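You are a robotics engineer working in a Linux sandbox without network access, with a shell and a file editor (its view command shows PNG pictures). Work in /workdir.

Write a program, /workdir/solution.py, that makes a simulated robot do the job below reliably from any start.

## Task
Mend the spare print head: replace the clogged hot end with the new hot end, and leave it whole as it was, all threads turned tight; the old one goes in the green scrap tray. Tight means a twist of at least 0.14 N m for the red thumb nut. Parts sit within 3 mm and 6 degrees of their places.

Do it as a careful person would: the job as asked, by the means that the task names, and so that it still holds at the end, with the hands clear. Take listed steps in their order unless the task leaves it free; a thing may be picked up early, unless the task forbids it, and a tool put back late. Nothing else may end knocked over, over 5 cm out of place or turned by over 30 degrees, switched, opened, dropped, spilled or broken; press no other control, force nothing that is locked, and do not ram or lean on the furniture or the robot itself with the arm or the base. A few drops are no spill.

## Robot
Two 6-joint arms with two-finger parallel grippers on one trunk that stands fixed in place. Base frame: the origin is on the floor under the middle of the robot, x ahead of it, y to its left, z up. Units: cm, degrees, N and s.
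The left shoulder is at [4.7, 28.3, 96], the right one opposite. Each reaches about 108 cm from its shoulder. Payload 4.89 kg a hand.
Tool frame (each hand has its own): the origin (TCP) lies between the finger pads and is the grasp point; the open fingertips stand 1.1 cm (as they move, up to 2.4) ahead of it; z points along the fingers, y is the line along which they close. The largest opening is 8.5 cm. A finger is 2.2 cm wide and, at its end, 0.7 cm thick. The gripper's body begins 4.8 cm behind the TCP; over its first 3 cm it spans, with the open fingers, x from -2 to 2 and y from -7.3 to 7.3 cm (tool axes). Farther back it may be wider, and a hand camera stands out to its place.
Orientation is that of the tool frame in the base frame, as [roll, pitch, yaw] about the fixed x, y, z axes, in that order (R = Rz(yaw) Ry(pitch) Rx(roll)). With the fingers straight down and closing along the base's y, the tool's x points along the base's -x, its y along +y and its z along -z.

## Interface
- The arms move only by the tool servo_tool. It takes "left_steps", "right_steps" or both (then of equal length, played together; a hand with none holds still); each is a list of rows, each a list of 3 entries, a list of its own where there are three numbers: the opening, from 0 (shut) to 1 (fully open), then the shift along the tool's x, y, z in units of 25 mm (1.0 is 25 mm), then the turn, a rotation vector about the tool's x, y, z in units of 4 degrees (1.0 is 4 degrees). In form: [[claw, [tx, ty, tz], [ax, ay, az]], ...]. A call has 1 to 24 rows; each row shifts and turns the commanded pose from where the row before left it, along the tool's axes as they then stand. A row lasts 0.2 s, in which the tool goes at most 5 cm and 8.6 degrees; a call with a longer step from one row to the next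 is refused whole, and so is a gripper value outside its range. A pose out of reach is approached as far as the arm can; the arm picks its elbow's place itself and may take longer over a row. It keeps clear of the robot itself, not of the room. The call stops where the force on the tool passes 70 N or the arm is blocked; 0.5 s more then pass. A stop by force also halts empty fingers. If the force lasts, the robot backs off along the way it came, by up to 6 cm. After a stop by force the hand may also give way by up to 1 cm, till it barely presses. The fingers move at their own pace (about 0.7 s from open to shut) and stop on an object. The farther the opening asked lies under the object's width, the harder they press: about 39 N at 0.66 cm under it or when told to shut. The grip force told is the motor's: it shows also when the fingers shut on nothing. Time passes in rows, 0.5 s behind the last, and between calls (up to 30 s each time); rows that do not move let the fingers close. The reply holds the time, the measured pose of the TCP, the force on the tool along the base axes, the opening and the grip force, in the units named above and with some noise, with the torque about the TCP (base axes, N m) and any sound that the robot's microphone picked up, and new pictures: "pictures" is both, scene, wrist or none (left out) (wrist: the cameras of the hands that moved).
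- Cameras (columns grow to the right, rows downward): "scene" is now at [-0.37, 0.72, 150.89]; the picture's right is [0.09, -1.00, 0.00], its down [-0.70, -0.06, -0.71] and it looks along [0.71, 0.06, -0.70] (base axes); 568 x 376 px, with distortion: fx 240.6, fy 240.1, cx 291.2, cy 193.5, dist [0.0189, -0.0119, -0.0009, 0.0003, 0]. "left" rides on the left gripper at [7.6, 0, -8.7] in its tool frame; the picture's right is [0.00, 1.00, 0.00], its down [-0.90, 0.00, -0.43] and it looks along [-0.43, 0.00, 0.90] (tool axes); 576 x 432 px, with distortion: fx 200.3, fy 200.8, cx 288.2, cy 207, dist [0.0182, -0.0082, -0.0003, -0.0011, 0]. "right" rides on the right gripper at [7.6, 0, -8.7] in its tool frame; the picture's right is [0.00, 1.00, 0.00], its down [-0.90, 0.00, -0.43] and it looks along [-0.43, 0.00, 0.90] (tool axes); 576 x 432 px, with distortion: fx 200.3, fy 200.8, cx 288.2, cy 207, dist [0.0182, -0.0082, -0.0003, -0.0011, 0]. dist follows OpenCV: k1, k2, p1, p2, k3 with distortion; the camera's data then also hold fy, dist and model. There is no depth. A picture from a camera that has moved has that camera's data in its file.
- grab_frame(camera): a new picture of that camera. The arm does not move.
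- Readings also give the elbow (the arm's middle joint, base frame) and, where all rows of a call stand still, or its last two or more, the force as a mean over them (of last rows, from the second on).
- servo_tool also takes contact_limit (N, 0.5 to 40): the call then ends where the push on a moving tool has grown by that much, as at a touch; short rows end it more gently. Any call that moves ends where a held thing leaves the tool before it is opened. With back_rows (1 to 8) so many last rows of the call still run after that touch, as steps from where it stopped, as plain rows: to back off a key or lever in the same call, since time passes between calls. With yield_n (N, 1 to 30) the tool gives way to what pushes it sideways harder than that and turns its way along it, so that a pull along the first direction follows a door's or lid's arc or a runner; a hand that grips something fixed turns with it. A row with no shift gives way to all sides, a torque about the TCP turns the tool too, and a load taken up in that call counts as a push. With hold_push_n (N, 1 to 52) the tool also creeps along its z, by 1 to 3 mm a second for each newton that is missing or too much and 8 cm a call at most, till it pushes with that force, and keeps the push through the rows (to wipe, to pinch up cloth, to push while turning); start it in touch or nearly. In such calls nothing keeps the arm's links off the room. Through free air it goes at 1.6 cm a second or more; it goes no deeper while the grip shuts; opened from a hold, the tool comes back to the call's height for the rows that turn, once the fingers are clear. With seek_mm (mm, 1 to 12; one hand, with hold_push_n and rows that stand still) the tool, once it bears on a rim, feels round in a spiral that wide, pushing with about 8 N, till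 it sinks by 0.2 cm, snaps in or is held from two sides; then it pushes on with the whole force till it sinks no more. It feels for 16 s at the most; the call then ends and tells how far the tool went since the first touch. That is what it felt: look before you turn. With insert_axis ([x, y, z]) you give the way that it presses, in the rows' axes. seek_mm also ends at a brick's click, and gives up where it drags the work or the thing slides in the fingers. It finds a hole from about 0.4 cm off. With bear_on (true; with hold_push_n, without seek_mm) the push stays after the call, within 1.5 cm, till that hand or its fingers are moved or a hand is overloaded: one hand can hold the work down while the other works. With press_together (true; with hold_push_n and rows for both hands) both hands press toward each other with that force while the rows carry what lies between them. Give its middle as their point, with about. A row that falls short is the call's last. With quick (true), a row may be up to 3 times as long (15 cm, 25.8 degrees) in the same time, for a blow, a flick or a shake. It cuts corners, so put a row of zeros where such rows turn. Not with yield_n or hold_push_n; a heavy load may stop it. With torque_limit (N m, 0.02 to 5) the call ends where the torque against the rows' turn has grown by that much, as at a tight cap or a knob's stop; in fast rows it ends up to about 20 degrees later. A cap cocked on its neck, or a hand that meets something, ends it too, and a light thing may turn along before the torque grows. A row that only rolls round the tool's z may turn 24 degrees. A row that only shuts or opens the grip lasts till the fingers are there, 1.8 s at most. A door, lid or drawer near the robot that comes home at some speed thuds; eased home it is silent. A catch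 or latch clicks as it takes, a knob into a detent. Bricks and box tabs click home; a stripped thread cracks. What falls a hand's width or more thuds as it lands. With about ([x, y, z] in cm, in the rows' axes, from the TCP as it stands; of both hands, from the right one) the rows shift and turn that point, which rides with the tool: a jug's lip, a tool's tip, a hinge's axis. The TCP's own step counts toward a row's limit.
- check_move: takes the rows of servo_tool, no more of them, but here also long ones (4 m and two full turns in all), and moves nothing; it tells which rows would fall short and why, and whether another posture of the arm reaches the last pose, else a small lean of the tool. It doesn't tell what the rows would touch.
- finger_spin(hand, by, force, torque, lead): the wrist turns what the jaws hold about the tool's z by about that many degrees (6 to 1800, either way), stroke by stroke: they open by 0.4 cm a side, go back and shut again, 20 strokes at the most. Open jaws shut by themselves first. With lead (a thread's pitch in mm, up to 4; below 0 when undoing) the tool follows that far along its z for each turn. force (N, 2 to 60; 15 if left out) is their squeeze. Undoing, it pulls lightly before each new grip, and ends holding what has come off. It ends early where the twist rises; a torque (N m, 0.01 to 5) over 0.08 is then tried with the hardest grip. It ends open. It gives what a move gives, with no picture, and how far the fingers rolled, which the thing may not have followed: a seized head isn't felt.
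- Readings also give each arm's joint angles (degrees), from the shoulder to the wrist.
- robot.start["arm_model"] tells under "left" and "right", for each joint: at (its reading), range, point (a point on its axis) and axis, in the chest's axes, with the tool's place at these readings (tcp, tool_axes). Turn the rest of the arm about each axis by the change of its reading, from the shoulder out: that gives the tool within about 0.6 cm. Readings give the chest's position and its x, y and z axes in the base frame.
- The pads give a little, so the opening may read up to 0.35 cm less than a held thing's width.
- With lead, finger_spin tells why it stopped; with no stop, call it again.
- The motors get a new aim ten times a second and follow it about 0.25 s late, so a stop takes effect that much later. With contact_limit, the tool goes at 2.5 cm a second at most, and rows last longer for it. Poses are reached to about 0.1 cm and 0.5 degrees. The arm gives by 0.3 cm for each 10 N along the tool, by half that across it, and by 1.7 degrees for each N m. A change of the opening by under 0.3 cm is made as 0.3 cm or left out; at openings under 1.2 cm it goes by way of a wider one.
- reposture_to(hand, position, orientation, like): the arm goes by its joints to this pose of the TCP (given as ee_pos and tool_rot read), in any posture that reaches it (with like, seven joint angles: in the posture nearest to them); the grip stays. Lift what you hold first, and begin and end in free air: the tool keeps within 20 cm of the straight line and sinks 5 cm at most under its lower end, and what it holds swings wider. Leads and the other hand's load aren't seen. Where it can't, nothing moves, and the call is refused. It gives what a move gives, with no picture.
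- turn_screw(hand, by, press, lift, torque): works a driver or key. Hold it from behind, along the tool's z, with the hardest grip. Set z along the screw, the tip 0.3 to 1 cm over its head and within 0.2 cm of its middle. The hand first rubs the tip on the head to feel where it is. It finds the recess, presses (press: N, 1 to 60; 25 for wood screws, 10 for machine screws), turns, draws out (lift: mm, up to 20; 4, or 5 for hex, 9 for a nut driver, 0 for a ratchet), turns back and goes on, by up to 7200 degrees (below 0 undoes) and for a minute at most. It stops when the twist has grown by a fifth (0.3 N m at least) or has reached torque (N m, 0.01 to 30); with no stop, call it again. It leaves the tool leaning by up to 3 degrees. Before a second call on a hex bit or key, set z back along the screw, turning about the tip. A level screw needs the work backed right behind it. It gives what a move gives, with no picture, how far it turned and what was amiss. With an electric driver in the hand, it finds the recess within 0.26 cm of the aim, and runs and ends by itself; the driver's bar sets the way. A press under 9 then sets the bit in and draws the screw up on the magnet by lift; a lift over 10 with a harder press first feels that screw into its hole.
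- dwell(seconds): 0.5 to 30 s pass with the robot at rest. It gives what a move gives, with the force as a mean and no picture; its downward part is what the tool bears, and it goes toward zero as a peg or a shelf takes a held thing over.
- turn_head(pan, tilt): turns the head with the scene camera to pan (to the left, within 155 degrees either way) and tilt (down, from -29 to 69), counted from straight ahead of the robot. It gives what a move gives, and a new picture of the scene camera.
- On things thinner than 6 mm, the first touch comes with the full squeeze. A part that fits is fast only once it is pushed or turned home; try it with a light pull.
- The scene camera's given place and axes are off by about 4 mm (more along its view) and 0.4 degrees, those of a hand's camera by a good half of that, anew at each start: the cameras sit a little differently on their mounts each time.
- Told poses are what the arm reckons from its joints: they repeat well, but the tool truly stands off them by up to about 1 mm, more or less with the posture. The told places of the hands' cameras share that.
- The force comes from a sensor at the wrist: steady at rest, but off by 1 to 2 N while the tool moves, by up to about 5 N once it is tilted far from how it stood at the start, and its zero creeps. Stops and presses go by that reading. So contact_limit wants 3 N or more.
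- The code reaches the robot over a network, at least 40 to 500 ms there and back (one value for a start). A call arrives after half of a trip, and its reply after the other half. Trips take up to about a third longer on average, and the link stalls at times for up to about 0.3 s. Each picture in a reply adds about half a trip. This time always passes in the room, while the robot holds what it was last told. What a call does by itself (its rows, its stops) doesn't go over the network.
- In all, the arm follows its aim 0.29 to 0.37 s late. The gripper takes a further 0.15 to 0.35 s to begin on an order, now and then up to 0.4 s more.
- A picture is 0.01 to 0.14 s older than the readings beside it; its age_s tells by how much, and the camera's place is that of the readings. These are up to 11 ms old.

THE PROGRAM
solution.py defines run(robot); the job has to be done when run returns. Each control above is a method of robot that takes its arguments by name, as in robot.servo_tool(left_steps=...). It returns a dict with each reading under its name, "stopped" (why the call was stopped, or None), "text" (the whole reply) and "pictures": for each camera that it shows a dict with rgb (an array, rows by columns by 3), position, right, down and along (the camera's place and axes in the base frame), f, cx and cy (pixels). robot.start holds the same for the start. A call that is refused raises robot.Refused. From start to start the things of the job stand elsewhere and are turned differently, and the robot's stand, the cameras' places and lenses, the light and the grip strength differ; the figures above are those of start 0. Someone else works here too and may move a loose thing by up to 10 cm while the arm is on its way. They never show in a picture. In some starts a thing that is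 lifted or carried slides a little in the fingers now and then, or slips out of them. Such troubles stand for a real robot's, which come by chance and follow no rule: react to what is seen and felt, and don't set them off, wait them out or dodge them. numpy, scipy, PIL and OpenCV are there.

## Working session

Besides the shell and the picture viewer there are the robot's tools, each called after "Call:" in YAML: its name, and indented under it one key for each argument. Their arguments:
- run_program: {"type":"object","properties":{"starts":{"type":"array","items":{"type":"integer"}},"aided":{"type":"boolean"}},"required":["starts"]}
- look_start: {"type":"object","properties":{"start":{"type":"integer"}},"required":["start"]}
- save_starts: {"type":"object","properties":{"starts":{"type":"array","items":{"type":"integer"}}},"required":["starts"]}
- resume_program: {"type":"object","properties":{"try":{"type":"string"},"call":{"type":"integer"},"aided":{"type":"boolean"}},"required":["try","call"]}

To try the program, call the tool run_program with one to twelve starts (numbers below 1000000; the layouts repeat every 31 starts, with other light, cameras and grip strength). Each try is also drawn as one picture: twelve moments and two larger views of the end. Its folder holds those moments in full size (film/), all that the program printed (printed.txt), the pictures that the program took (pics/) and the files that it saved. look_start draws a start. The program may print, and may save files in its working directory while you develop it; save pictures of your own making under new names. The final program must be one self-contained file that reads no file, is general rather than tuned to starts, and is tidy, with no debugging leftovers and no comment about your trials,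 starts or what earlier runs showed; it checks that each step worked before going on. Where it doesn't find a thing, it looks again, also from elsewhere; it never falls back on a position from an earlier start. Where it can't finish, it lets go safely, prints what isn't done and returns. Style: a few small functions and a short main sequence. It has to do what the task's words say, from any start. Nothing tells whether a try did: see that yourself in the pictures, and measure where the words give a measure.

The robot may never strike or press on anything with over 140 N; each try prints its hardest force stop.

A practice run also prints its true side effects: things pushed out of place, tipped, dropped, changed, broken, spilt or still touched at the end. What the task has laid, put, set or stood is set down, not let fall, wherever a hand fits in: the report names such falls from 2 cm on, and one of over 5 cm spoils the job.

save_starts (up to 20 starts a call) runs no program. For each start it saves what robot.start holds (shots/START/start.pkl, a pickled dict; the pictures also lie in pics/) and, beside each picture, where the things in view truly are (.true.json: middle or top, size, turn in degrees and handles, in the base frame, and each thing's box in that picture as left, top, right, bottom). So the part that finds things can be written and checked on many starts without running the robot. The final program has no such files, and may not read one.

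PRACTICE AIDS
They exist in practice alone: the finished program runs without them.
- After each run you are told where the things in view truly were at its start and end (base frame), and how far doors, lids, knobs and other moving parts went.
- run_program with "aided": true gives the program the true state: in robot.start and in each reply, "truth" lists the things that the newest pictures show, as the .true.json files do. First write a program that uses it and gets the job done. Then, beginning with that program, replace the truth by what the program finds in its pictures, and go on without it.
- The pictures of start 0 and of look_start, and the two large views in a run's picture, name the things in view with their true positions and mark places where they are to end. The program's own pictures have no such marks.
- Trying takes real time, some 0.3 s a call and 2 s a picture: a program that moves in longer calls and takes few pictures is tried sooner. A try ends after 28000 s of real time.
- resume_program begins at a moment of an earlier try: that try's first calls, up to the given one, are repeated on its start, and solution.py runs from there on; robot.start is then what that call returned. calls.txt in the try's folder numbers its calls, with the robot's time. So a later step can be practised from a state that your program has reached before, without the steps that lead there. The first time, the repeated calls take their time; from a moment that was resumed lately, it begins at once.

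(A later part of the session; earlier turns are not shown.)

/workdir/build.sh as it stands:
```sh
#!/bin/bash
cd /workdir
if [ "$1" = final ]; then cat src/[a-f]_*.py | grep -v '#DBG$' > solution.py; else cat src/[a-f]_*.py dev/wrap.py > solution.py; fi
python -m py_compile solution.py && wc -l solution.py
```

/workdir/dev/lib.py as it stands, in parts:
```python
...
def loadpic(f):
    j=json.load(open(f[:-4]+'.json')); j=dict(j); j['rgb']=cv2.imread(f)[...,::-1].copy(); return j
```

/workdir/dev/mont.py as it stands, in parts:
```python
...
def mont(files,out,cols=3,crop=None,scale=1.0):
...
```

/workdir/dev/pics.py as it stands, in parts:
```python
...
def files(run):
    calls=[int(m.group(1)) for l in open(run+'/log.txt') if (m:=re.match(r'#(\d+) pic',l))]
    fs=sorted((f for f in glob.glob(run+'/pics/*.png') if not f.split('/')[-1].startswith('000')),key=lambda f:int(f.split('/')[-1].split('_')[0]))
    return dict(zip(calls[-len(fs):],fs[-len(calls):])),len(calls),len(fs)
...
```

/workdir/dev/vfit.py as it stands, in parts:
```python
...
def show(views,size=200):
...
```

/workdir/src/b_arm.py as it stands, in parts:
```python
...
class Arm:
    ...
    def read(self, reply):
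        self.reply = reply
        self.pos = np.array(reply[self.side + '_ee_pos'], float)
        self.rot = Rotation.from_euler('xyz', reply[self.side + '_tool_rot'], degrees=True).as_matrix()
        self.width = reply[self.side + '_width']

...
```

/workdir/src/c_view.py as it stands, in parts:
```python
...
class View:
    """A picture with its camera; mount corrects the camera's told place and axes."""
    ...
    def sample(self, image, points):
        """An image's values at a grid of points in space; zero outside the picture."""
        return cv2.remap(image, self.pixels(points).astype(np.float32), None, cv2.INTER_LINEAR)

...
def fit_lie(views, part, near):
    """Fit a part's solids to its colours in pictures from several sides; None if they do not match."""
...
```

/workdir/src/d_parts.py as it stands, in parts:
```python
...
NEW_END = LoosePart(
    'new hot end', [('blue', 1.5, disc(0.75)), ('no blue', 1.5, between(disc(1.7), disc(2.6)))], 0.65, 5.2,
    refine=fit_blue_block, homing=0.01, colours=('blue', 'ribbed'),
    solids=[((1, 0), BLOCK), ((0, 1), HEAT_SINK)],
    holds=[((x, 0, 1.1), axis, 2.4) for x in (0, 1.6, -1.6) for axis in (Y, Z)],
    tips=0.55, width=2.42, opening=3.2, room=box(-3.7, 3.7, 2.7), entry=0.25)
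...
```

```bash
cd /workdir && cat src/f_steps.py; cat dev/wrap.py; cat dev/mkexp.sh dev/tr.sh dev/sum.sh dev/lg.sh
```

```text
# ---------------------------------------------------------------- getting ready

THREAD, THREAD_PITCH = 0.6, 0.1     # how far a nut runs down, in all and with each turn


def spot_head(work):
    """A rough pose of the head from the scene camera."""
    picture = work.robot.start['pictures']['scene']
    for pan, tilt in ((0, 45), (-30, 45), (30, 45), (0, 25), (0, 45)):
        found = candidates(View(picture), WHOLE_HEAD, np.array([70, 0, BENCH_LEVEL, 0]), 55, 0.5)
        if found:
            return found[0]
        picture = work.robot.turn_head(pan=pan, tilt=tilt)['pictures']['scene']
    raise Trouble('the print head was not found')


def stud_reserve(arm, head):
    return arm.reserve(placed(head, cuboid((0,), (3.6, -3.6), (TRAVEL,)))).min()


def bring_near(work, spare=0.0):
    """Find the head, and slide it by its motor if the upright hand cannot work on it there."""
    arm, motor = work.arm, MOTOR.mean(0)
    for _ in range(3):
        find_head(work)
        head = work.head
        lack, wrist = REACH_RESERVE - stud_reserve(arm, head), arm.wrist(head, head[3])
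        if lack < -spare and 10 * spare - WRIST_LIMIT < wrist < WRIST_LIMIT:
            return
        goal = head.copy()
        goal[3] += wrist - np.clip(wrist, 10 - WRIST_LIMIT, WRIST_LIMIT - 3)
        goal[:3] -= unit(heading(head[:3] - arm.base)) * max(lack + 1.0, 0)
        log('drag', goal - head)  #DBG
        come_down(work, placed(head, motor), arm.handier(head, head[3]), 6.0)
        shut_on(arm, 'motor', 4.2, 0.25)
        arm.go(arm.aim + placed(goal, motor) - placed(head, motor), arm.yaw + goal[3] - head[3], arm.lean, step=0.3)
        release(work, 6.0)
        work.head = goal
    raise Trouble('the print head is out of reach')


def calibrate(work):
    """Find how the hand's camera really sits, from the head's screws seen from four sides."""
    arm, head, seen = work.arm, work.head, []
    for yaw in sorted(head[3] + np.arange(0, 360, 90), key=lambda yaw: arm.wrist(head, yaw)):
        view = look(work, placed(head, [-1, 0, 0]), yaw, CLOSE, 3.5)
        points = [(screw, find_screw(view, placed(head, screw), 1.1)) for screw in SCREWS]
        seen += [(view, screw, view.pixels(point)) for screw, point in points if point is not None]

    def misfit(values):
        pose, errors = head + np.insert(values[6:], 2, 0), [0.6 * values[:6]]
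        for view, screw, pixel in seen:
            view.mount = values[:6]
            errors.append(view.pixels(placed(pose, screw)) - pixel)
        return np.concatenate(errors)

    fit = least_squares(misfit, np.zeros(9), loss='soft_l1', f_scale=0.3)
    log('calibrate', len(seen), fit.x, np.percentile(np.abs(fit.fun), [50, 80, 100]))  #DBG
    if len(seen) < 7 or np.percentile(np.abs(fit.fun), 80) > 0.6:
        raise Trouble('the pictures of the head do not agree')
    arm.mount, work.head = fit.x[:6], head + np.insert(fit.x[6:], 2, 0)


def set_up(work):
    work.head = spot_head(work)
    for _ in range(2):
        work.main = max(work.arms, key=lambda arm: min(stud_reserve(arm, work.head), 3.0))
        use_arm(work, work.main)
        find_head(work)
    bring_near(work, spare=0.5)
    error = height_error(work, work.nuts[0]) + THREAD
    if error < -0.55:
        raise Trouble('the fingers felt no thumb nut on its stud')
    work.head[2] += error
    calibrate(work)


def fetch(work, item):
    """Find a loose part, and move it till it stands upright where a grip takes it to its seat."""
    for _ in range(8):
        lie = locate(work, item)
        if lie.axes[2, 2] > 0.95 and abs(lie.origin[2] - work.level) < 0.5 and item.mishaps < 2:
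            item.place = at_level(lie.pose, work.level)
            if item.part is NUT:
                item.place[3] = work.main.azimuth(item.place) + 90
            if serving_grip(work, item):
                return
        bench = free_bench(work, item)
        if pick_up(work, item, lie):
            roll_over(work, rolling_place(work, *bench))
        else:
            set_down(work, best_place(work, item, *bench)[0])
        use_arm(work, work.main)
    raise Trouble('the %s could not be stood up within reach' % item.part.name)


# ---------------------------------------------------------------- threads

STROKE = 324.0          # a whole number of the nut's ten flats
TURNING_TIPS = 0.88     # height of the fingertips over a loose nut's foot at which they pass over the fan
PRESS = 15.0            # N; keeps the loose head from turning along
TIGHT = 0.26            # N m; well over the 0.14 that is asked for


def regrip(work, nut, wrist):
    """Swing the open fingers round to this wrist angle and take the nut anew."""
    arm, tcp = work.arm, work.seat(nut)[:3] + UP * (TURNING_TIPS + FINGERTIP)
    arm.fingers(NUT.opening)
    arm.go(tcp, arm.yaw_at(tcp, wrist))
    shut_on(arm, NUT.name, NUT.width, 0.25)


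def reach_round(work, nut, wrist):
    tips = work.seat(nut)[:3] + UP * TURNING_TIPS
    come_down(work, tips, work.arm.yaw_at(tips, wrist), NUT.opening)


def turns(arm, angle, rate):
    """Rows that turn clockwise, at most rate degrees each, and follow the thread."""
    count = int(abs(angle) / rate - 0.01) + 1
    return [arm.row((0, 0, THREAD_PITCH * angle / count / 360), (0, 0, angle / count))] * count


def unscrew(work, nut, yaw):
    """Undo a nut and leave it loose on its stud, with two flats toward fingers of this yaw."""
    arm = work.arm
    reach_round(work, nut, STROKE / 2)
    shut_on(arm, NUT.name, NUT.width, 0.25)
    arm.press(turns(arm, -72, 6), PRESS)
    for angle in [-STROKE] * 7 + [(arm.wrist(arm.pos, yaw) - STROKE / 2) % 36 - 72]:
        regrip(work, nut, STROKE / 2)
        if arm.play(turns(arm, angle, 23.5), torque_limit=0.1):
            regrip(work, nut, STROKE / 2)
            arm.press(turns(arm, -108, 8), PRESS)
    release(work, NUT.opening)


def tighten(work, nut):
    """Run a nut down, then turn it tight slowly while pressing the head onto the bench."""
    arm = work.arm
    reach_round(work, nut, -STROKE / 2)
    for _ in range(6):
        regrip(work, nut, -STROKE / 2)
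        if arm.play(turns(arm, STROKE, 23.5), torque_limit=0.08):
            break
    for rate, limit in ((9, 0.1), (3.5, TIGHT)):
        for _ in range(8):
            regrip(work, nut, -STROKE / 2)
            if 'torque' in str(arm.press(turns(arm, 16 * rate, rate), PRESS, torque_limit=limit)):
                break
        else:
            raise Trouble('a thumb nut does not get tight')
    release(work, NUT.opening)
    if abs(height_error(work, nut) + THREAD) > 0.15:
        raise Trouble('a thumb nut is not down on the shroud')


# ---------------------------------------------------------------- taking apart and putting together

def take_off(work, item):
    """Take a nut or the shroud off the head and set it down beside it."""
    if item.place is not None:
        fetch(work, item)
        return
    bring_near(work)
    place, grip = best_place(work, item, *free_bench(work, item))
    bring_near(work)
    if item.part is NUT:
        unscrew(work, item, work.head[3] + grip[0])
        find_head(work)
    grasp(work, item, grip)
    lift_out(work)
    set_down(work, place)


def in_tray(work, lie):
    middle = lie.points(HEAT_SINK.mean(0))
    return covered(box(-4.5, 4.5, 3.5), work.tray, middle) and middle[2] < work.level + 2.2


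def scrap(work, item):
    """Take the old hot end out of its cradle and lay it in the tray."""
    work.tray = find(work, TRAY, work.tray)
    if item.place is None:
        bring_near(work)
        grasp(work, item, (work.arm.handier(work.head, work.head[3]) - work.head[3], 0))
        lift_out(work)
    else:
        lie = locate(work, item)
        if in_tray(work, lie):
            return
        pick_up(work, item, lie)
    work.tray = find(work, TRAY, work.tray)
    set_down(work, np.r_[work.tray[:3] + UP * 0.4, work.arm.handier(work.tray, work.tray[3]) - item.turn])
    if not in_tray(work, locate(work, item)):
        raise Trouble('the clogged hot end is not in the tray')


def load_error(arm, view):
    """How far the load seems to sit off where it was taken."""
    part = arm.load.part
    ideal = np.r_[arm.load_pose[:3], arm.yaw - part.grip_yaws[0]]
    pose = part.refine(view, ideal, 0.7)
    log('grip_error', part.name, None if pose is None else (pose - ideal)[:3] @ turned([0, 0, arm.yaw]), best_match.scores[-1:])  #DBG
    if pose is None:
        raise Trouble('the %s is not seen between the fingers' % part.name)
    return (pose - ideal)[:3]


def seat_load(work):
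    """Lower the load onto its seat, feeling round for the way in if it lands on a rim."""
    arm, item = work.arm, work.arm.load
    home, entry = arm.pos + (work.seat(item) - arm.load_pose)[:3], item.part.entry
    if not arm.feel(home + UP * (entry + 0.35), step=0.3):
        log('settled', arm.pos - home)  #DBG
        arm.feel(home - UP * 0.5, step=0.1 if entry < 1 else 0.2, limit=4.0)
    log('seat', item.part.name, arm.pos - home)  #DBG
    if arm.pos[2] > home[2] + entry / 2:
        arm.press([arm.row()] * 24, 8, seek_mm=3)
        log('seek', item.part.name, arm.pos - home)  #DBG
    elif arm.pos[2] > home[2] + 0.12:
        arm.press([arm.row()] * 10, 8)
        log('push', item.part.name, arm.pos - home)  #DBG
    if not -0.45 < arm.pos[2] - home[2] < 0.15 + entry / 5:
        raise Trouble('the %s does not go into its seat' % item.part.name)
    item.place, arm.load = None, None
    release(work, item.part.opening)


def bring_to_seat(work, item):
    """Take a part from the bench and hold it over its seat, knowing just where both are."""
    arm = work.arm
    fetch(work, item)
    bring_near(work)
    grip = serving_grip(work, item)
    if grip is None:
        raise Trouble('no grip takes the %s to the head' % item.part.name)
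    item.mishaps += 1
    log('grip', item.part.name, grip)  #DBG
    grasp(work, item, grip, slack=0.6)
    item.held.origin += load_error(arm, arm.view()) @ arm.rot
    rise(work)
    carry(work, work.seat(item))
    view = arm.view()
    if np.linalg.norm(load_error(arm, view)) > 0.12:
        raise Trouble('the %s has slid in the fingers' % item.part.name)
    head = follow_head(view, work.head, 0.9)
    log('follow', None if head is None else head - work.head, best_match.scores)  #DBG
    if head is None:
        raise Trouble('the print head is not where it was')
    work.head = head


def put_on(work, item):
    """Seat a part on the head and feel that it is there; turn a nut tight."""
    if item.place is not None:
        bring_to_seat(work, item)
        seat_load(work)
    bring_near(work)
    low, high = (-THREAD - 0.12, 0.4) if item.part is NUT else (-0.2, 0.15)
    if not low < height_error(work, item) < high:
        item.place = work.seat(item)
        raise Trouble('the %s does not sit right' % item.part.name)
    if item.part is NUT:
        tighten(work, item)


def attempt(work, step, *args, tries=8):
    """Do a step, beginning anew with empty hands when something goes wrong."""
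    for _ in range(tries):
        try:
            log('STEP', step.__name__, args and args[0].part.name)  #DBG
            let_go(work)
            if work.arm is not work.main:
                use_arm(work, work.main)
            step(work, *args)
            return True
        except Trouble as trouble:
            print('%s: %s' % (step.__name__.replace('_', ' '), trouble))
            log('TROUBLE', trouble)  #DBG
    return False


def withdraw(work):
    for arm in work.arms:
        use_arm(work, arm)


def run(robot):
    work = Work(robot)
    first, second = work.nuts
    steps = [(set_up,), (fetch, work.new_end),
             (take_off, first), (take_off, second), (take_off, work.shroud), (scrap, work.old_end),
             (put_on, work.new_end), (put_on, work.shroud), (put_on, first), (put_on, second)]
    while steps and attempt(work, *steps[0]):
        steps.pop(0)
    attempt(work, withdraw)
    for step, *items in steps:
        print('Not done:', step.__name__.replace('_', ' '), *[item.part.name for item in items])


# ================= development wrapper =================
import pickle, time, traceback
np.set_printoptions(precision=2, suppress=True, linewidth=220)
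_LOG = []
def log(*a):
    _LOG.append(' '.join(str(np.round(x, 3)) if isinstance(x, (float, np.floating)) else str(x) for x in a))
class Proxy:
    def __init__(s, robot):
        s.r = robot; s.start = robot.start; s.n = 0; s.T = {}; s.Refused = robot.Refused; s.t = 0; s.pics = []; s.last = None
        s.truth(robot.start)
    def note(s, *a):
        k = max(i for i, l in enumerate(_LOG[-12:], max(len(_LOG) - 12, 0)) if l.startswith('#'))
        _LOG[k] += ' '.join(map(str, a))
    def truth(s, r):
        seen = []
        for t in r.get('truth') or []:
            if 'centre' not in t: continue
            v = (tuple(t['centre']), t.get('yaw'), t.get('tilt'))
            if t['name'] == 'red thumb nut': seen.append(v); continue
            if t['name'] in s.T and s.T[t['name']] != v: log('   TRUTH', t['name'], s.T[t['name']], '->', v)
            elif t['name'] not in s.T and t['name'] in ('spare print head', 'new hot end', 'green scrap tray'): log('   TRUTH', t['name'], v)
            s.T[t['name']] = v
        if seen and any(v not in s.T.get('nuts', []) for v in seen): log('   TRUTH nuts', seen); s.T['nuts'] = seen
    def __getattr__(s, name):
        def call(**kw):
            r = getattr(s.r, name)(**kw); s.n += 1
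            if name == 'grab_frame':
                log('#%d pic %s' % (s.n, kw['camera']))
            else:
                side = 'left' if 'left_steps' in kw else 'right'
                rows = kw.get(side + '_steps', [])
                o = {k: v for k, v in kw.items() if 'steps' not in k}
                text = r['text']; extra = [l for l in text.split('\n') if any(w in l.lower() for w in ('sound', 'hear', 'short', 'reach', 'felt', 'seek', 'sank'))]
                s.t = r['time']; s.last = np.array(r[side + '_ee_pos'])
                log('#%d t%.1f %s n%d' % (s.n, r['time'], side[0], len(rows)), o or '', r[side + '_ee_pos'], r[side + '_tool_rot'], 'j6', r[side + '_joint angles'][-1], 'w', r[side + '_width'], 'F', r[side + '_force'], 'Mz', r[side + '_moment'][2], r['stopped'] or '', extra or '')
            s.truth(r)
            return r
        return call
_run = run
def run(robot):
    p = Proxy(robot); t0 = time.process_time()
    try:
        _run(p)
    except Exception:
        print(traceback.format_exc()[-1500:]); log(traceback.format_exc())
    finally:
        open('log.txt', 'w').write('\n'.join(_LOG) + '\n')
        print('calls', p.n, 'time', p.t, 'cpu', round(time.process_time() - t0))
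#!/bin/bash
# mkexp.sh EXPFILE 'python assignments'
cd /workdir; (cat src/[a-e]_*.py; echo "$2"; cat $1; cat dev/wrap.py) > solution.py; python -m py_compile solution.py
#!/bin/bash
# tr.sh RUN k before after : log round the k-th TROUBLE
n=$(grep -n 'TROUBLE' /workdir/runs/$1/log.txt | sed -n "$2p" | cut -d: -f1); sed -n "$((n-$3)),$((n+$4))p" /workdir/runs/$1/log.txt | grep -v "^${X:-cand}" | sed "s/np.float64//g; s/array//g; s/  */ /g; s/{'contact_limit': /cl/; s/stopped in row/STOP/; s/ (\(right\|left\) hand)//" | cut -c1-${W:-170}
#!/bin/bash
for d in "$@"; do echo "== $d"; grep -h '^\(TROUBLE\|calibrate\|drag\|place\|seat\|seek\|nut_height\|slide\|settled\)' $d/log.txt | sed 's/np.float64//g; s/array//g; s/  */ /g' | tr '\n' ';' | cut -c1-${W:-1500}; echo; done
#!/bin/bash
# usage: lg.sh RUN from to  : compact log between call numbers
grep -v '^cand' /workdir/runs/$1/log.txt | awk -v a=$2 -v b=$3 '/^#/{n=substr($1,2)+0} n>=a&&n<=b' | grep -v "${4:-TRUTH \(fan\|clog\|nuts\)}" | sed "s/stopped in row/STOP/; s/(\(right\|left\) hand)//; s/: the force on the tool changed.*/ force/; s/{.contact_limit.: /cl/; s/np.float64//g; s/array//g" | cut -c1-${W:-200}
```

```bash
cd /workdir && cat >> src/d_parts.py <<'EOF'
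    mishaps: int = 0        # grips that have failed since it was last moved
EOF
tail -12 src/d_parts.py; ./build.sh
```

```text
@dataclass(eq=False)
class Item:
    """A part that is moved: its seat in the head's frame, and its pose when it is off the head."""
    part: LoosePart
    seat: tuple
    place: object = None
    turn: float = 0.0       # while it is held: the hand's yaw less its own,
    pitch: float = 0.0      # the hand's pitch that keeps it level,
    held: Lie = None        # and how it lies in the tool's frame
    mishaps: int = 0        # grips that have failed since it was last moved
1383 solution.py
```

Call:
run_program:
  starts: [0,23]
  aided: true

```text
start 0: the program ran to its end; ended at 3473 s after 1930 calls; force stops 0; side effects: none; picture: runs/032_start0/film.png
truly, at the start (base frame, cm): spare print head middle [74.9, -3.9, 83.0], turned -62.0 degrees; new hot end middle [87.7, -9.8, 81.1], turned 175.0 degrees; fan shroud middle [75.7, -5.4, 83.6], turned -62.0 degrees; red thumb nut middle [72.5, -7.1, 85.7], turned -62.0 degrees; red thumb nut middle [78.8, -3.7, 85.7], turned -62.0 degrees; clogged hot end middle [75.9, -5.9, 83.0], turned -62.0 degrees; green scrap tray top [61.5, 11.3, 80.4], turned -45.0 degrees; cross screwdriver middle [62.9, 46.0, 92.5], turned 39.0 degrees; green scrap tray middle [61.5, 11.3, 81.1], turned -45.0 degrees; red spare gear middle [70.7, 26.2, 80.7], turned -5.0 degrees; blue spare gear middle [77.1, 24.7, 80.7], turned -25.0 degrees; yellow spare gear middle [77.8, 18.4, 80.7], turned -45.0 degrees; yellow filament offcut middle [77.9, 29.9, 80.1], turned -37.0 degrees; dryer heat dial middle [88.8, 21.7, 84.2], turned to 0.0 degrees (shut 0.0, open 240.0); wiping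 cloth middle [45.5, 62.2, 91.3], its own corners [[28.5, 62.5, 91.3], [44.6, 45.6, 91.4], [61.7, 61.8, 91.3], [45.6, 78.6, 91.3]], 100% lying open; printed case lid middle [85.9, 12.4, 80.8], turned -41.0 degrees
truly, at the end (base frame, cm): spare print head middle [74.7, -3.9, 83.0], turned -61.0 degrees; new hot end middle [75.8, -5.9, 83.0], turned -61.0 degrees; fan shroud middle [75.5, -5.4, 83.6], turned 119.0 degrees; red thumb nut middle [62.8, -1.2, 81.1], turned -29.0 degrees; red thumb nut middle [83.1, 2.2, 81.1], turned 119.0 degrees; clogged hot end middle [61.9, 11.0, 81.5], turned -45.0 degrees; green scrap tray top [61.5, 11.3, 80.4], turned -45.0 degrees; cross screwdriver middle [62.9, 46.0, 92.5], turned 39.0 degrees; wiping cloth middle [45.5, 62.2, 91.3], its own corners [[28.5, 62.5, 91.3], [44.6, 45.6, 91.4], [61.7, 61.8, 91.3], [45.6, 78.6, 91.3]], 100% lying open
truly, parts that move: dryer heat dial turns from 0 (shut) to 240 (open) degrees: 0 at the start, 0 to 0 on the way, 0 at the end; dryer start button slides from 0 (shut) to 2 (open) mm: -0 at the start, -0 to -0 on the way, -0 at the end
put on: the thumb nut could not be stood up within reach
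put on: the thumb nut could not be stood up within reach
put on: the thumb nut could not be stood up within reach
put on: the thumb nut could not be stood up within reach
put on: the thumb nut could not be stood up within reach
put on: the thumb nut could not be stood up within reach
put on: the thumb nut could not be stood up within reach
put on: the thumb nut could not be stood up within reach
Not done: put on thumb nut
Not done: put on thumb nut
calls 1930 time 3473.4 cpu 149

start 23: the program ran to its end; ended at 1171 s after 597 calls; force stops 0; side effects: none; picture: runs/032_start23/film.png
truly, at the start (base frame, cm): spare print head middle [83.8, 7.3, 83.0], turned -11.0 degrees; new hot end middle [96.9, -6.7, 81.1], turned 0.0 degrees; fan shroud middle [85.4, 7.0, 83.6], turned -11.0 degrees; red thumb nut middle [84.7, 3.5, 85.7], turned -11.0 degrees; red thumb nut middle [86.1, 10.6, 85.7], turned -11.0 degrees; clogged hot end middle [86.0, 6.9, 83.0], turned -11.0 degrees; green scrap tray top [68.6, 18.4, 80.4], turned -45.0 degrees; green scrap tray middle [68.6, 18.4, 81.1], turned -45.0 degrees; cross screwdriver middle [70.0, 53.0, 92.5], turned 39.0 degrees; red spare gear middle [77.8, 33.2, 80.7], turned -5.0 degrees; blue spare gear middle [84.1, 31.8, 80.7], turned -25.0 degrees; yellow spare gear middle [84.9, 25.5, 80.7], turned -45.0 degrees
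truly, at the end (base frame, cm): spare print head middle [83.2, 7.3, 83.0], turned 7.0 degrees; new hot end middle [85.4, 7.5, 83.0], turned 7.0 degrees; fan shroud middle [84.8, 7.5, 83.6], turned 7.0 degrees; red thumb nut middle [85.3, 3.9, 85.7], turned -91.0 degrees; red thumb nut middle [84.4, 11.1, 85.7], turned -74.0 degrees; clogged hot end middle [69.6, 17.4, 81.5], turned -45.0 degrees; green scrap tray top [69.0, 17.9, 80.4], turned -43.0 degrees; cross screwdriver middle [70.0, 53.0, 92.5], turned 39.0 degrees; wiping cloth middle [52.6, 69.3, 91.3], its own corners [[35.5, 69.5, 91.3], [51.6, 52.7, 91.4], [68.8, 68.9, 91.3], [52.7, 85.7, 91.3]], 100% lying open
truly, parts that move: dryer heat dial turns from 0 (shut) to 240 (open) degrees: 0 at the start, 0 to 0 on the way, 0 at the end; dryer start button slides from 0 (shut) to 2 (open) mm: -0 at the start, -0 to -0 on the way, -0 at the end
fetch: the new hot end found nothing to stand on
fetch: the new hot end found nothing to stand on
fetch: the new hot end found nothing to stand on
calls 597 time 1171.3 cpu 37
```

```bash
cd /workdir; grep -n '^\(STEP\|TROUBLE\|fit\|hold\|lower\|place\|rolling\|height\|grip\)' runs/032_start0/log.txt | sed 's/np.float64//g; s/array//g; s/  */ /g' | cut -c1-170 | head -70
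```

```text
5:STEP set_up ()
33:height thumb nut -0.6
48:STEP fetch new hot end
66:fit new hot end [0.86 0.78] [87.11 -9.68 81.37] up [-0.09 0.09 -0.99] [ 58.2 65.66 57.37 376.17]
67:STEP take_off thumb nut
85:place fan shroud 41.596 [ 82.23 -17.7 80. 217.92] (270, 0)
86:place thumb nut 42.6 [ 84.63 -0.6 80. 137.92] (270, 0)
174:lower True 0.126
177:STEP take_off thumb nut
195:place fan shroud 41.481 [ 82.23 -17.73 80. 217.9 ] (270, 0)
196:place thumb nut 41.033 [62.73 -1.23 80. 97.9 ] (270, 0)
305:lower True 0.102
308:STEP take_off fan shroud
326:place fan shroud 41.597 [ 82.07 -17.7 80. 217.96] (270, 0)
345:lower True -0.014
348:STEP scrap clogged hot end
383:lower True 0.006
400:fit clogged hot end [0.77 0.75] [61.56 11.25 81.5 ] up [-0.71 -0.7 0.08] [261.87 210.27 258.71 607.13]
401:STEP put_on new hot end
415:fit new hot end [0.83 0.75] [87.07 -9.65 81.41] up [ 0.12 -0.11 0.99] [ 76.27 80.43 76.33 397.47]
421:grip new hot end (0, 0)
428:grip_error new hot end [-0.19 -0.02 -0. ] [0.59]
436:grip_error new hot end [ 0.01 -0.02 -0. ] [0.58]
456:height new hot end -0.02
458:STEP put_on fan shroud
472:fit fan shroud [0.86] [ 82.07 -17.75 82.34] up [0.01 0. 1. ] [ 30.2 1735.34 665.16 224.4 ]
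478:grip fan shroud (270, 0)
484:grip_error fan shroud [ 0.09 -0.01 0. ] [0.98]
491:grip_error fan shroud [-0.01 -0. 0. ] [0.99]
512:height fan shroud 0.0
514:STEP put_on thumb nut
528:fit thumb nut [0.81] [84.67 -0.6 81.11] up [-0.01 -0.01 -1. ] [ 78.24 244.25 77.72 242.55]
541:place fan shroud 44.132 [ 84.52 -16.21 80. 117.94] (270, 0)
542:hold 81.108 [84.67 -0.6 80.61] 202.584 2.2 False
550:place thumb nut 42.655 [86.92 -6.61 80. 77.94] (270, 0)
557:lower True -0.009
574:fit thumb nut [0.81] [86.79 -6.54 81.08] up [0. 0. 1.] [ 79.31 246.97 80.19 245.79]
587:place fan shroud 43.364 [ 83.02 -16.21 80. 117.94] (270, 0)
588:hold 81.077 [86.79 -6.54 80.58] 198.511 2.2 False
597:place thumb nut 40.376 [ 83.32 1.79 80. 137.94] (270, 0)
604:lower True -0.036
620:fit thumb nut [0.82] [83.36 1.82 81.11] up [-0.02 -0.01 -1. ] [ 80.69 245.44 79.64 242.16]
633:place fan shroud 43.95 [ 85.12 -16.21 80. 117.94] (270, 0)
634:hold 81.11 [83.36 1.82 80.61] 211.969 2.2 False
643:place thumb nut 43.003 [87.22 -6.01 80. 77.94] (270, 0)
650:lower True 0.008
667:fit thumb nut [0.81] [87.16 -6. 81.1 ] up [0.02 0.01 1. ] [ 83.78 251.39 84.6 248.02]
680:place fan shroud 43.678 [ 83.92 -16.51 80. 117.94] (270, 0)
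681:hold 81.105 [87.16 -6. 80.6 ] 206.557 2.2 False
689:place thumb nut 40.384 [ 83.02 2.09 80. 137.94] (270, 0)
696:lower True -0.016
713:fit thumb nut [0.81] [83.03 2.16 81.09] up [-0. 0.01 -1. ] [ 81.72 244.39 81.35 245.02]
726:place fan shroud 44.132 [ 84.52 -16.21 80. 117.94] (270, 0)
727:hold 81.094 [83.03 2.16 80.59] 281.851 2.2 False
736:place thumb nut 43.102 [87.22 -6.31 80. 77.94] (270, 0)
743:lower True 0.002
760:fit thumb nut [0.81] [87.16 -6.23 81.13] up [0.02 0.01 1. ] [ 82.26 251.09 82.49 253.13]
773:place fan shroud 43.669 [ 83.32 -16.21 80. 117.94] (270, 0)
774:hold 81.13 [87.16 -6.23 80.63] 199.431 2.2 False
783:place thumb nut 40.542 [83.62 1.19 80. 97.94] (270, 0)
790:lower True 0.021
807:fit thumb nut [0.81] [83.63 1.24 81.09] up [-0.01 0. -1. ] [ 77.61 239.83 77.43 240.85]
820:place fan shroud 44.019 [ 84.52 -16.51 80. 117.94] (270, 0)
821:hold 81.086 [83.63 1.24 80.59] 154.541 2.2 False
830:place thumb nut 43.102 [87.22 -6.31 80. 77.94] (270, 0)
837:lower True -0.021
854:fit thumb nut [0.81] [87.24 -6.32 81.12] up [-0.02 -0. -1. ] [ 82.75 242. 82.12 245.01]
867:place fan shroud 43.609 [ 83.02 -16.21 80. 117.94] (270, 0)
868:hold 81.117 [87.24 -6.32 80.62] 206.917 2.2 False
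876:place thumb nut 40.777 [ 82.12 3.89 80. 137.94] (270, 0)
```

```bash
cd /workdir && grep -n '^\(STEP\|TROUBLE\|fit\|hold\|lower\|place\|rolling\|height\|grip\|   TRUTH new\)' runs/032_start23/log.txt | sed 's/np.float64//g; s/array//g; s/  */ /g' | cut -c1-170 | head -60
```

```text
2: TRUTH new hot end ((96.9, -6.7, 81.1), 0.0, 0)
5:STEP set_up ()
49:height thumb nut -0.63
64:STEP fetch new hot end
82:fit new hot end [0.82 0.73] [97.44 -6.68 81.12] up [0.09 0.12 0.99] [109.47 113.32 110.15 708.42]
95:place fan shroud 34.707 [83.91 -4.71 79.97 85.28] (90, -6)
98:hold 81.131 [96.32 -6.62 80.72] 177.874 2.4 False
102: TRUTH new hot end ((96.9, -6.7, 81.1), 0.0, 0) -> ((96.9, -6.6, 81.1), -2.0, 0)
104: TRUTH new hot end ((96.9, -6.6, 81.1), -2.0, 0) -> ((96.9, -6.5, 82.1), -2.0, 0)
106: TRUTH new hot end ((96.9, -6.5, 82.1), -2.0, 0) -> ((96.9, -6.6, 88.4), -2.0, 0)
107:place new hot end 26.653 [70.11 6.09 79.97 35.28] (0, 0)
109: TRUTH new hot end ((96.9, -6.6, 88.4), -2.0, 0) -> ((70.6, 6.4, 88.4), 35.0, 6)
111: TRUTH new hot end ((70.6, 6.4, 88.4), 35.0, 6) -> ((70.6, 6.4, 82.2), 35.0, 6)
113: TRUTH new hot end ((70.6, 6.4, 82.2), 35.0, 6) -> ((70.6, 6.4, 81.3), 35.0, 6)
114:lower True 0.192
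116: TRUTH new hot end ((70.6, 6.4, 81.3), 35.0, 6) -> ((70.6, 6.5, 81.1), 37.0, 0)
133:fit new hot end [0.77 0.69] [70.9 6.9 81.26] up [ 0.57 -0.81 -0.14] [130.01 129.3 129.99 464.2 ]
146:place fan shroud 34.707 [83.91 -4.71 79.97 85.28] (90, -6)
147:hold 82.128 [69.97 6.26 81.34] 214.814 2.4 True
151: TRUTH new hot end ((70.6, 6.5, 81.1), 37.0, 0) -> ((70.5, 6.7, 81.1), 35.0, 0)
153: TRUTH new hot end ((70.5, 6.7, 81.1), 35.0, 0) -> ((70.5, 6.7, 82.0), 35.0, 0)
155: TRUTH new hot end ((70.5, 6.7, 82.0), 35.0, 0) -> ((70.6, 6.7, 88.6), 35.0, 1)
156:rolling place [ 91.71 -13.11 79.97] 73.193
158: TRUTH new hot end ((70.6, 6.7, 88.6), 35.0, 1) -> ((91.4, -13.8, 88.8), -115.0, 27)
160: TRUTH new hot end ((91.4, -13.8, 88.8), -115.0, 27) -> ((89.8, -13.0, 89.9), -115.0, 60)
162: TRUTH new hot end ((89.8, -13.0, 89.9), -115.0, 60) -> ((90.0, -13.2, 83.7), -115.0, 61)
165: TRUTH new hot end ((90.0, -13.2, 83.7), -115.0, 61) -> ((90.1, -13.3, 84.2), -115.0, 62)
167:lower True 2.703
168:TROUBLE the new hot end found nothing to stand on
169:STEP fetch new hot end
171: TRUTH new hot end ((90.1, -13.3, 84.2), -115.0, 62) -> ((90.1, -13.2, 87.6), -115.0, 60)
174: TRUTH new hot end ((90.1, -13.2, 87.6), -115.0, 60) -> ((81.6, 5.8, 103.3), -155.0, 1)
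176: TRUTH new hot end ((81.6, 5.8, 103.3), -155.0, 1) -> ((81.6, 5.8, 103.3), -154.0, 1)
179: TRUTH new hot end ((81.6, 5.8, 103.3), -154.0, 1) -> ((84.4, 4.3, 103.3), -75.0, 5)
183: TRUTH new hot end ((84.4, 4.3, 103.3), -75.0, 5) -> ((86.1, 10.4, 103.3), 46.0, 5)
185: TRUTH new hot end ((86.1, 10.4, 103.3), 46.0, 5) -> ((86.1, 10.4, 103.4), 46.0, 5)
188: TRUTH new hot end ((86.1, 10.4, 103.4), 46.0, 5) -> ((82.9, 10.4, 103.3), 125.0, 1)
191:place fan shroud 33.239 [84.21 -4.41 79.97 85.28] (90, -6)
192:place new hot end 17.042 [ 69.51 6.69 79.97 175.28] (0, 0)
194: TRUTH new hot end ((82.9, 10.4, 103.3), 125.0, 1) -> ((68.8, 6.8, 88.5), 175.0, 0)
196: TRUTH new hot end ((68.8, 6.8, 88.5), 175.0, 0) -> ((68.8, 6.7, 82.2), 175.0, 1)
198: TRUTH new hot end ((68.8, 6.7, 82.2), 175.0, 1) -> ((68.8, 6.7, 81.1), 175.0, 1)
199:lower True -0.071
201: TRUTH new hot end ((68.8, 6.7, 81.1), 175.0, 1) -> ((68.8, 6.7, 81.1), 176.0, 0)
216:fit new hot end [0.77 0.74] [68.2 6.77 81.25] up [ 0.08 0.99 -0.06] [ 80.03 79.55 79.99 374.98]
229:place fan shroud 33.239 [84.21 -4.41 79.97 85.28] (90, -6)
230:hold 82.243 [69.32 6.67 81.37] 175.245 2.4 True
234: TRUTH new hot end ((68.8, 6.7, 81.1), 176.0, 0) -> ((68.8, 6.8, 81.1), 175.0, 0)
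236: TRUTH new hot end ((68.8, 6.8, 81.1), 175.0, 0) -> ((68.8, 6.8, 82.1), 175.0, 1)
238: TRUTH new hot end ((68.8, 6.8, 82.1), 175.0, 1) -> ((68.8, 6.8, 88.5), 175.0, 0)
239:rolling place [ 91.41 -12.81 79.97] 71.991
241: TRUTH new hot end ((68.8, 6.8, 88.5), 175.0, 0) -> ((91.3, -13.3, 88.8), -115.0, 25)
243: TRUTH new hot end ((91.3, -13.3, 88.8), -115.0, 25) -> ((89.7, -12.5, 89.8), -115.0, 60)
245: TRUTH new hot end ((89.7, -12.5, 89.8), -115.0, 60) -> ((89.8, -12.7, 83.7), -115.0, 61)
248: TRUTH new hot end ((89.8, -12.7, 83.7), -115.0, 61) -> ((90.0, -12.8, 84.4), -115.0, 62)
250:lower True 2.91
251:TROUBLE the new hot end found nothing to stand on
252:STEP fetch new hot end
254: TRUTH new hot end ((90.0, -12.8, 84.4), -115.0, 62) -> ((90.0, -12.7, 87.7), -115.0, 59)
257: TRUTH new hot end ((90.0, -12.7, 87.7), -115.0, 59) -> ((83.6, 9.5, 103.3), -55.0, 1)
```

```bash
cd /workdir && cat dev/vfit.py; cat dev/lib.py | head -60; sed -n 116,133p runs/032_start23/log.txt | cut -c1-160; ls runs/032_start23/pics | head -5
```

```text
exec(open('dev/lib.py').read())
sys.path.insert(0,'dev'); from pics import files; from mont import mont
import time,re
def show(views,size=200):
    field,D=fit_lie.last[:2]; out=[]
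    for v,d in zip(views,D):
        big=cv2.resize(np.float32(field),(size,size),interpolation=cv2.INTER_LINEAR)
        im=v.sample(v.rgb[...,::-1].copy(),big).copy()
        for k in range(d.shape[2]):
            cs,_=cv2.findContours(np.uint8(cv2.resize(d[...,k],(size,size))>0.5),cv2.RETR_LIST,cv2.CHAIN_APPROX_NONE); cv2.drawContours(im,cs,-1,[(0,255,0),(255,0,255)][k],1)
        out.append(im)
    return out
if __name__=='__main__':
    ims=[]; VERB=True
    for run,part,near,lo in (('027_start41',NEW_END,[85.1,-7.3,80,0],213),('027_start37',SHROUD,[85.4,-11.8,80,0],226),('027_start43',SHROUD,[101.9,-25,80,0],242),('027_start41',NUT,[78.4,-12.6,80,0],213),('027_start41',OLD_END,[69,11,80,0],200)):
        m=files('runs/'+run)[0]; near=np.array(near,float)
        vs=[View(loadpic(f),finger_gap=8.5) for n,f in m.items() if n>=lo][:40]
        vs=[v for v in vs if v.shows(near[:3]+grid(part.radius*0.6,1))]
        vs.sort(key=lambda v:np.linalg.norm(v.place-near[:3])); sel=[]
        for v in vs:
            if all(np.linalg.norm(v.place-w.place)>7 for w in sel) and len(sel)<4: sel.append(v)
        t=time.time(); r=fit_lie(sel,part,near)
        print(run,[round(np.linalg.norm(v.place-near[:3])) for v in sel],round(time.time()-t,1))
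        ims+=show(sel)
    mont(ims,'/tmp/m.png',8)
import glob,pickle,json,sys
exec(''.join(open(f).read() for f in sorted(glob.glob('/workdir/src/[a-f]_*.py'))))
np.set_printoptions(precision=2,suppress=True,linewidth=200)
VERB=False
def log(*a):
    if VERB: print(*a)
def tpose(t,d): return np.r_[(np.array(t['centre'])+d*unit(t['yaw']))[:2],80,t['yaw']]
def loadpic(f):
    j=json.load(open(f[:-4]+'.json')); j=dict(j); j['rgb']=cv2.imread(f)[...,::-1].copy(); return j
   TRUTH new hot end ((70.6, 6.4, 81.3), 35.0, 6) -> ((70.6, 6.5, 81.1), 37.0, 0)
#59 t104.9 r n4  [69.41, 5.6, 90.54] [180.0, 19.6, -144.7] j6 -8.6 w 3.72 F [-0.5, 0.4, -0.7] Mz -0.08  aim [0.   0.02 0.03]
#60 t106.2 r n3  [66.05, 3.85, 100.01] [-179.9, 19.7, -144.7] j6 -8.6 w 3.72 F [-0.4, 0.9, -0.9] Mz -0.09  aim [ 0.01  0.04 -0.04]
#61 t110.0 r n15  [41.98, -36.04, 113.93] [179.7, 0.1, 167.9] j6 -0.2 w 3.72 F [0.8, 0.2, -0.4] Mz 0.0  aim [0.02 0.04 0.07]
#62 t114.9 l n20  [64.48, 1.77, 91.4] [-179.9, 0.1, 36.3] j6 -120.1 w 8.47 F [0.1, 0.4, 0.2] Mz 0.01  aim [-0.02  0.05  0.07]
#63 pic left
drift [-0.18  0.1   0.01] aim [-0.01  0.02  0.04]
cand new hot end [(0.93, [71.7, 7.9, 80.0, -325.0])]
#64 t116.5 l n3  [71.66, 7.84, 91.5] [-180.0, 0.1, 35.8] j6 -127.2 w 8.47 F [0.0, -0.2, 0.3] Mz 0.0  aim [ 0.01  0.01 -0.03]
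#65 pic left
drift [-0.15  0.09 -0.07] aim [ 0.    0.01 -0.02]
#66 t118.9 l n7  [71.65, 7.84, 91.49] [179.9, 0.1, 161.4] j6 -1.5 w 8.47 F [0.1, -0.2, 0.1] Mz 0.01  aim [ 0.02  0.01 -0.02]
#67 pic left
drift [-0.01 -0.02 -0.02] aim [ 0.01  0.01 -0.01]
#68 t121.3 l n7  [71.66, 7.85, 91.48] [-179.9, 0.3, -74.0] j6 123.1 w 8.47 F [-0.4, 0.1, -0.1] Mz 0.0  aim [ 0.01  0.   -0.01]
#69 pic left
drift [-0.02  0.1  -0.03] aim [ 0.    0.   -0.01]
fit new hot end [0.77 0.69] [70.9   6.9  81.26] up [ 0.57 -0.81 -0.14] [130.01 129.3  129.99 464.2 ]
000_left.json
000_left.png
000_right.json
000_right.png
000_scene.json
```

```bash
cd /workdir && cat > dev/vfit2.py <<'EOF'
__name__='x'
exec(open('dev/vfit.py').read())
VERB=True
m=files('runs/032_start23')[0]
ims=[]
for calls,near in (([63,65,67,69],[71.7,7.9,80,0]),):
    vs=[View(loadpic(m[c]),finger_gap=8.5) for c in calls]
    r=fit_lie(vs,NEW_END,np.array(near,float))
    ims+=show(vs,300)
    field=fit_lie.last[0]; big=cv2.resize(np.float32(field),(300,300))
    for v in vs:
        ims.append(np.uint8(255*np.dstack([v.sample(v.maps['blue'],big),0*big[...,0],v.sample(v.maps['ribbed'],big)])))
mont(ims,'/tmp/m.png',4)
EOF
python dev/vfit2.py
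```

```text
fit new hot end [0.69 0.67] [70.9   6.88 81.31] up [ 0.58 -0.81  0.06] [147.83 147.58 147.71 464.51]
```

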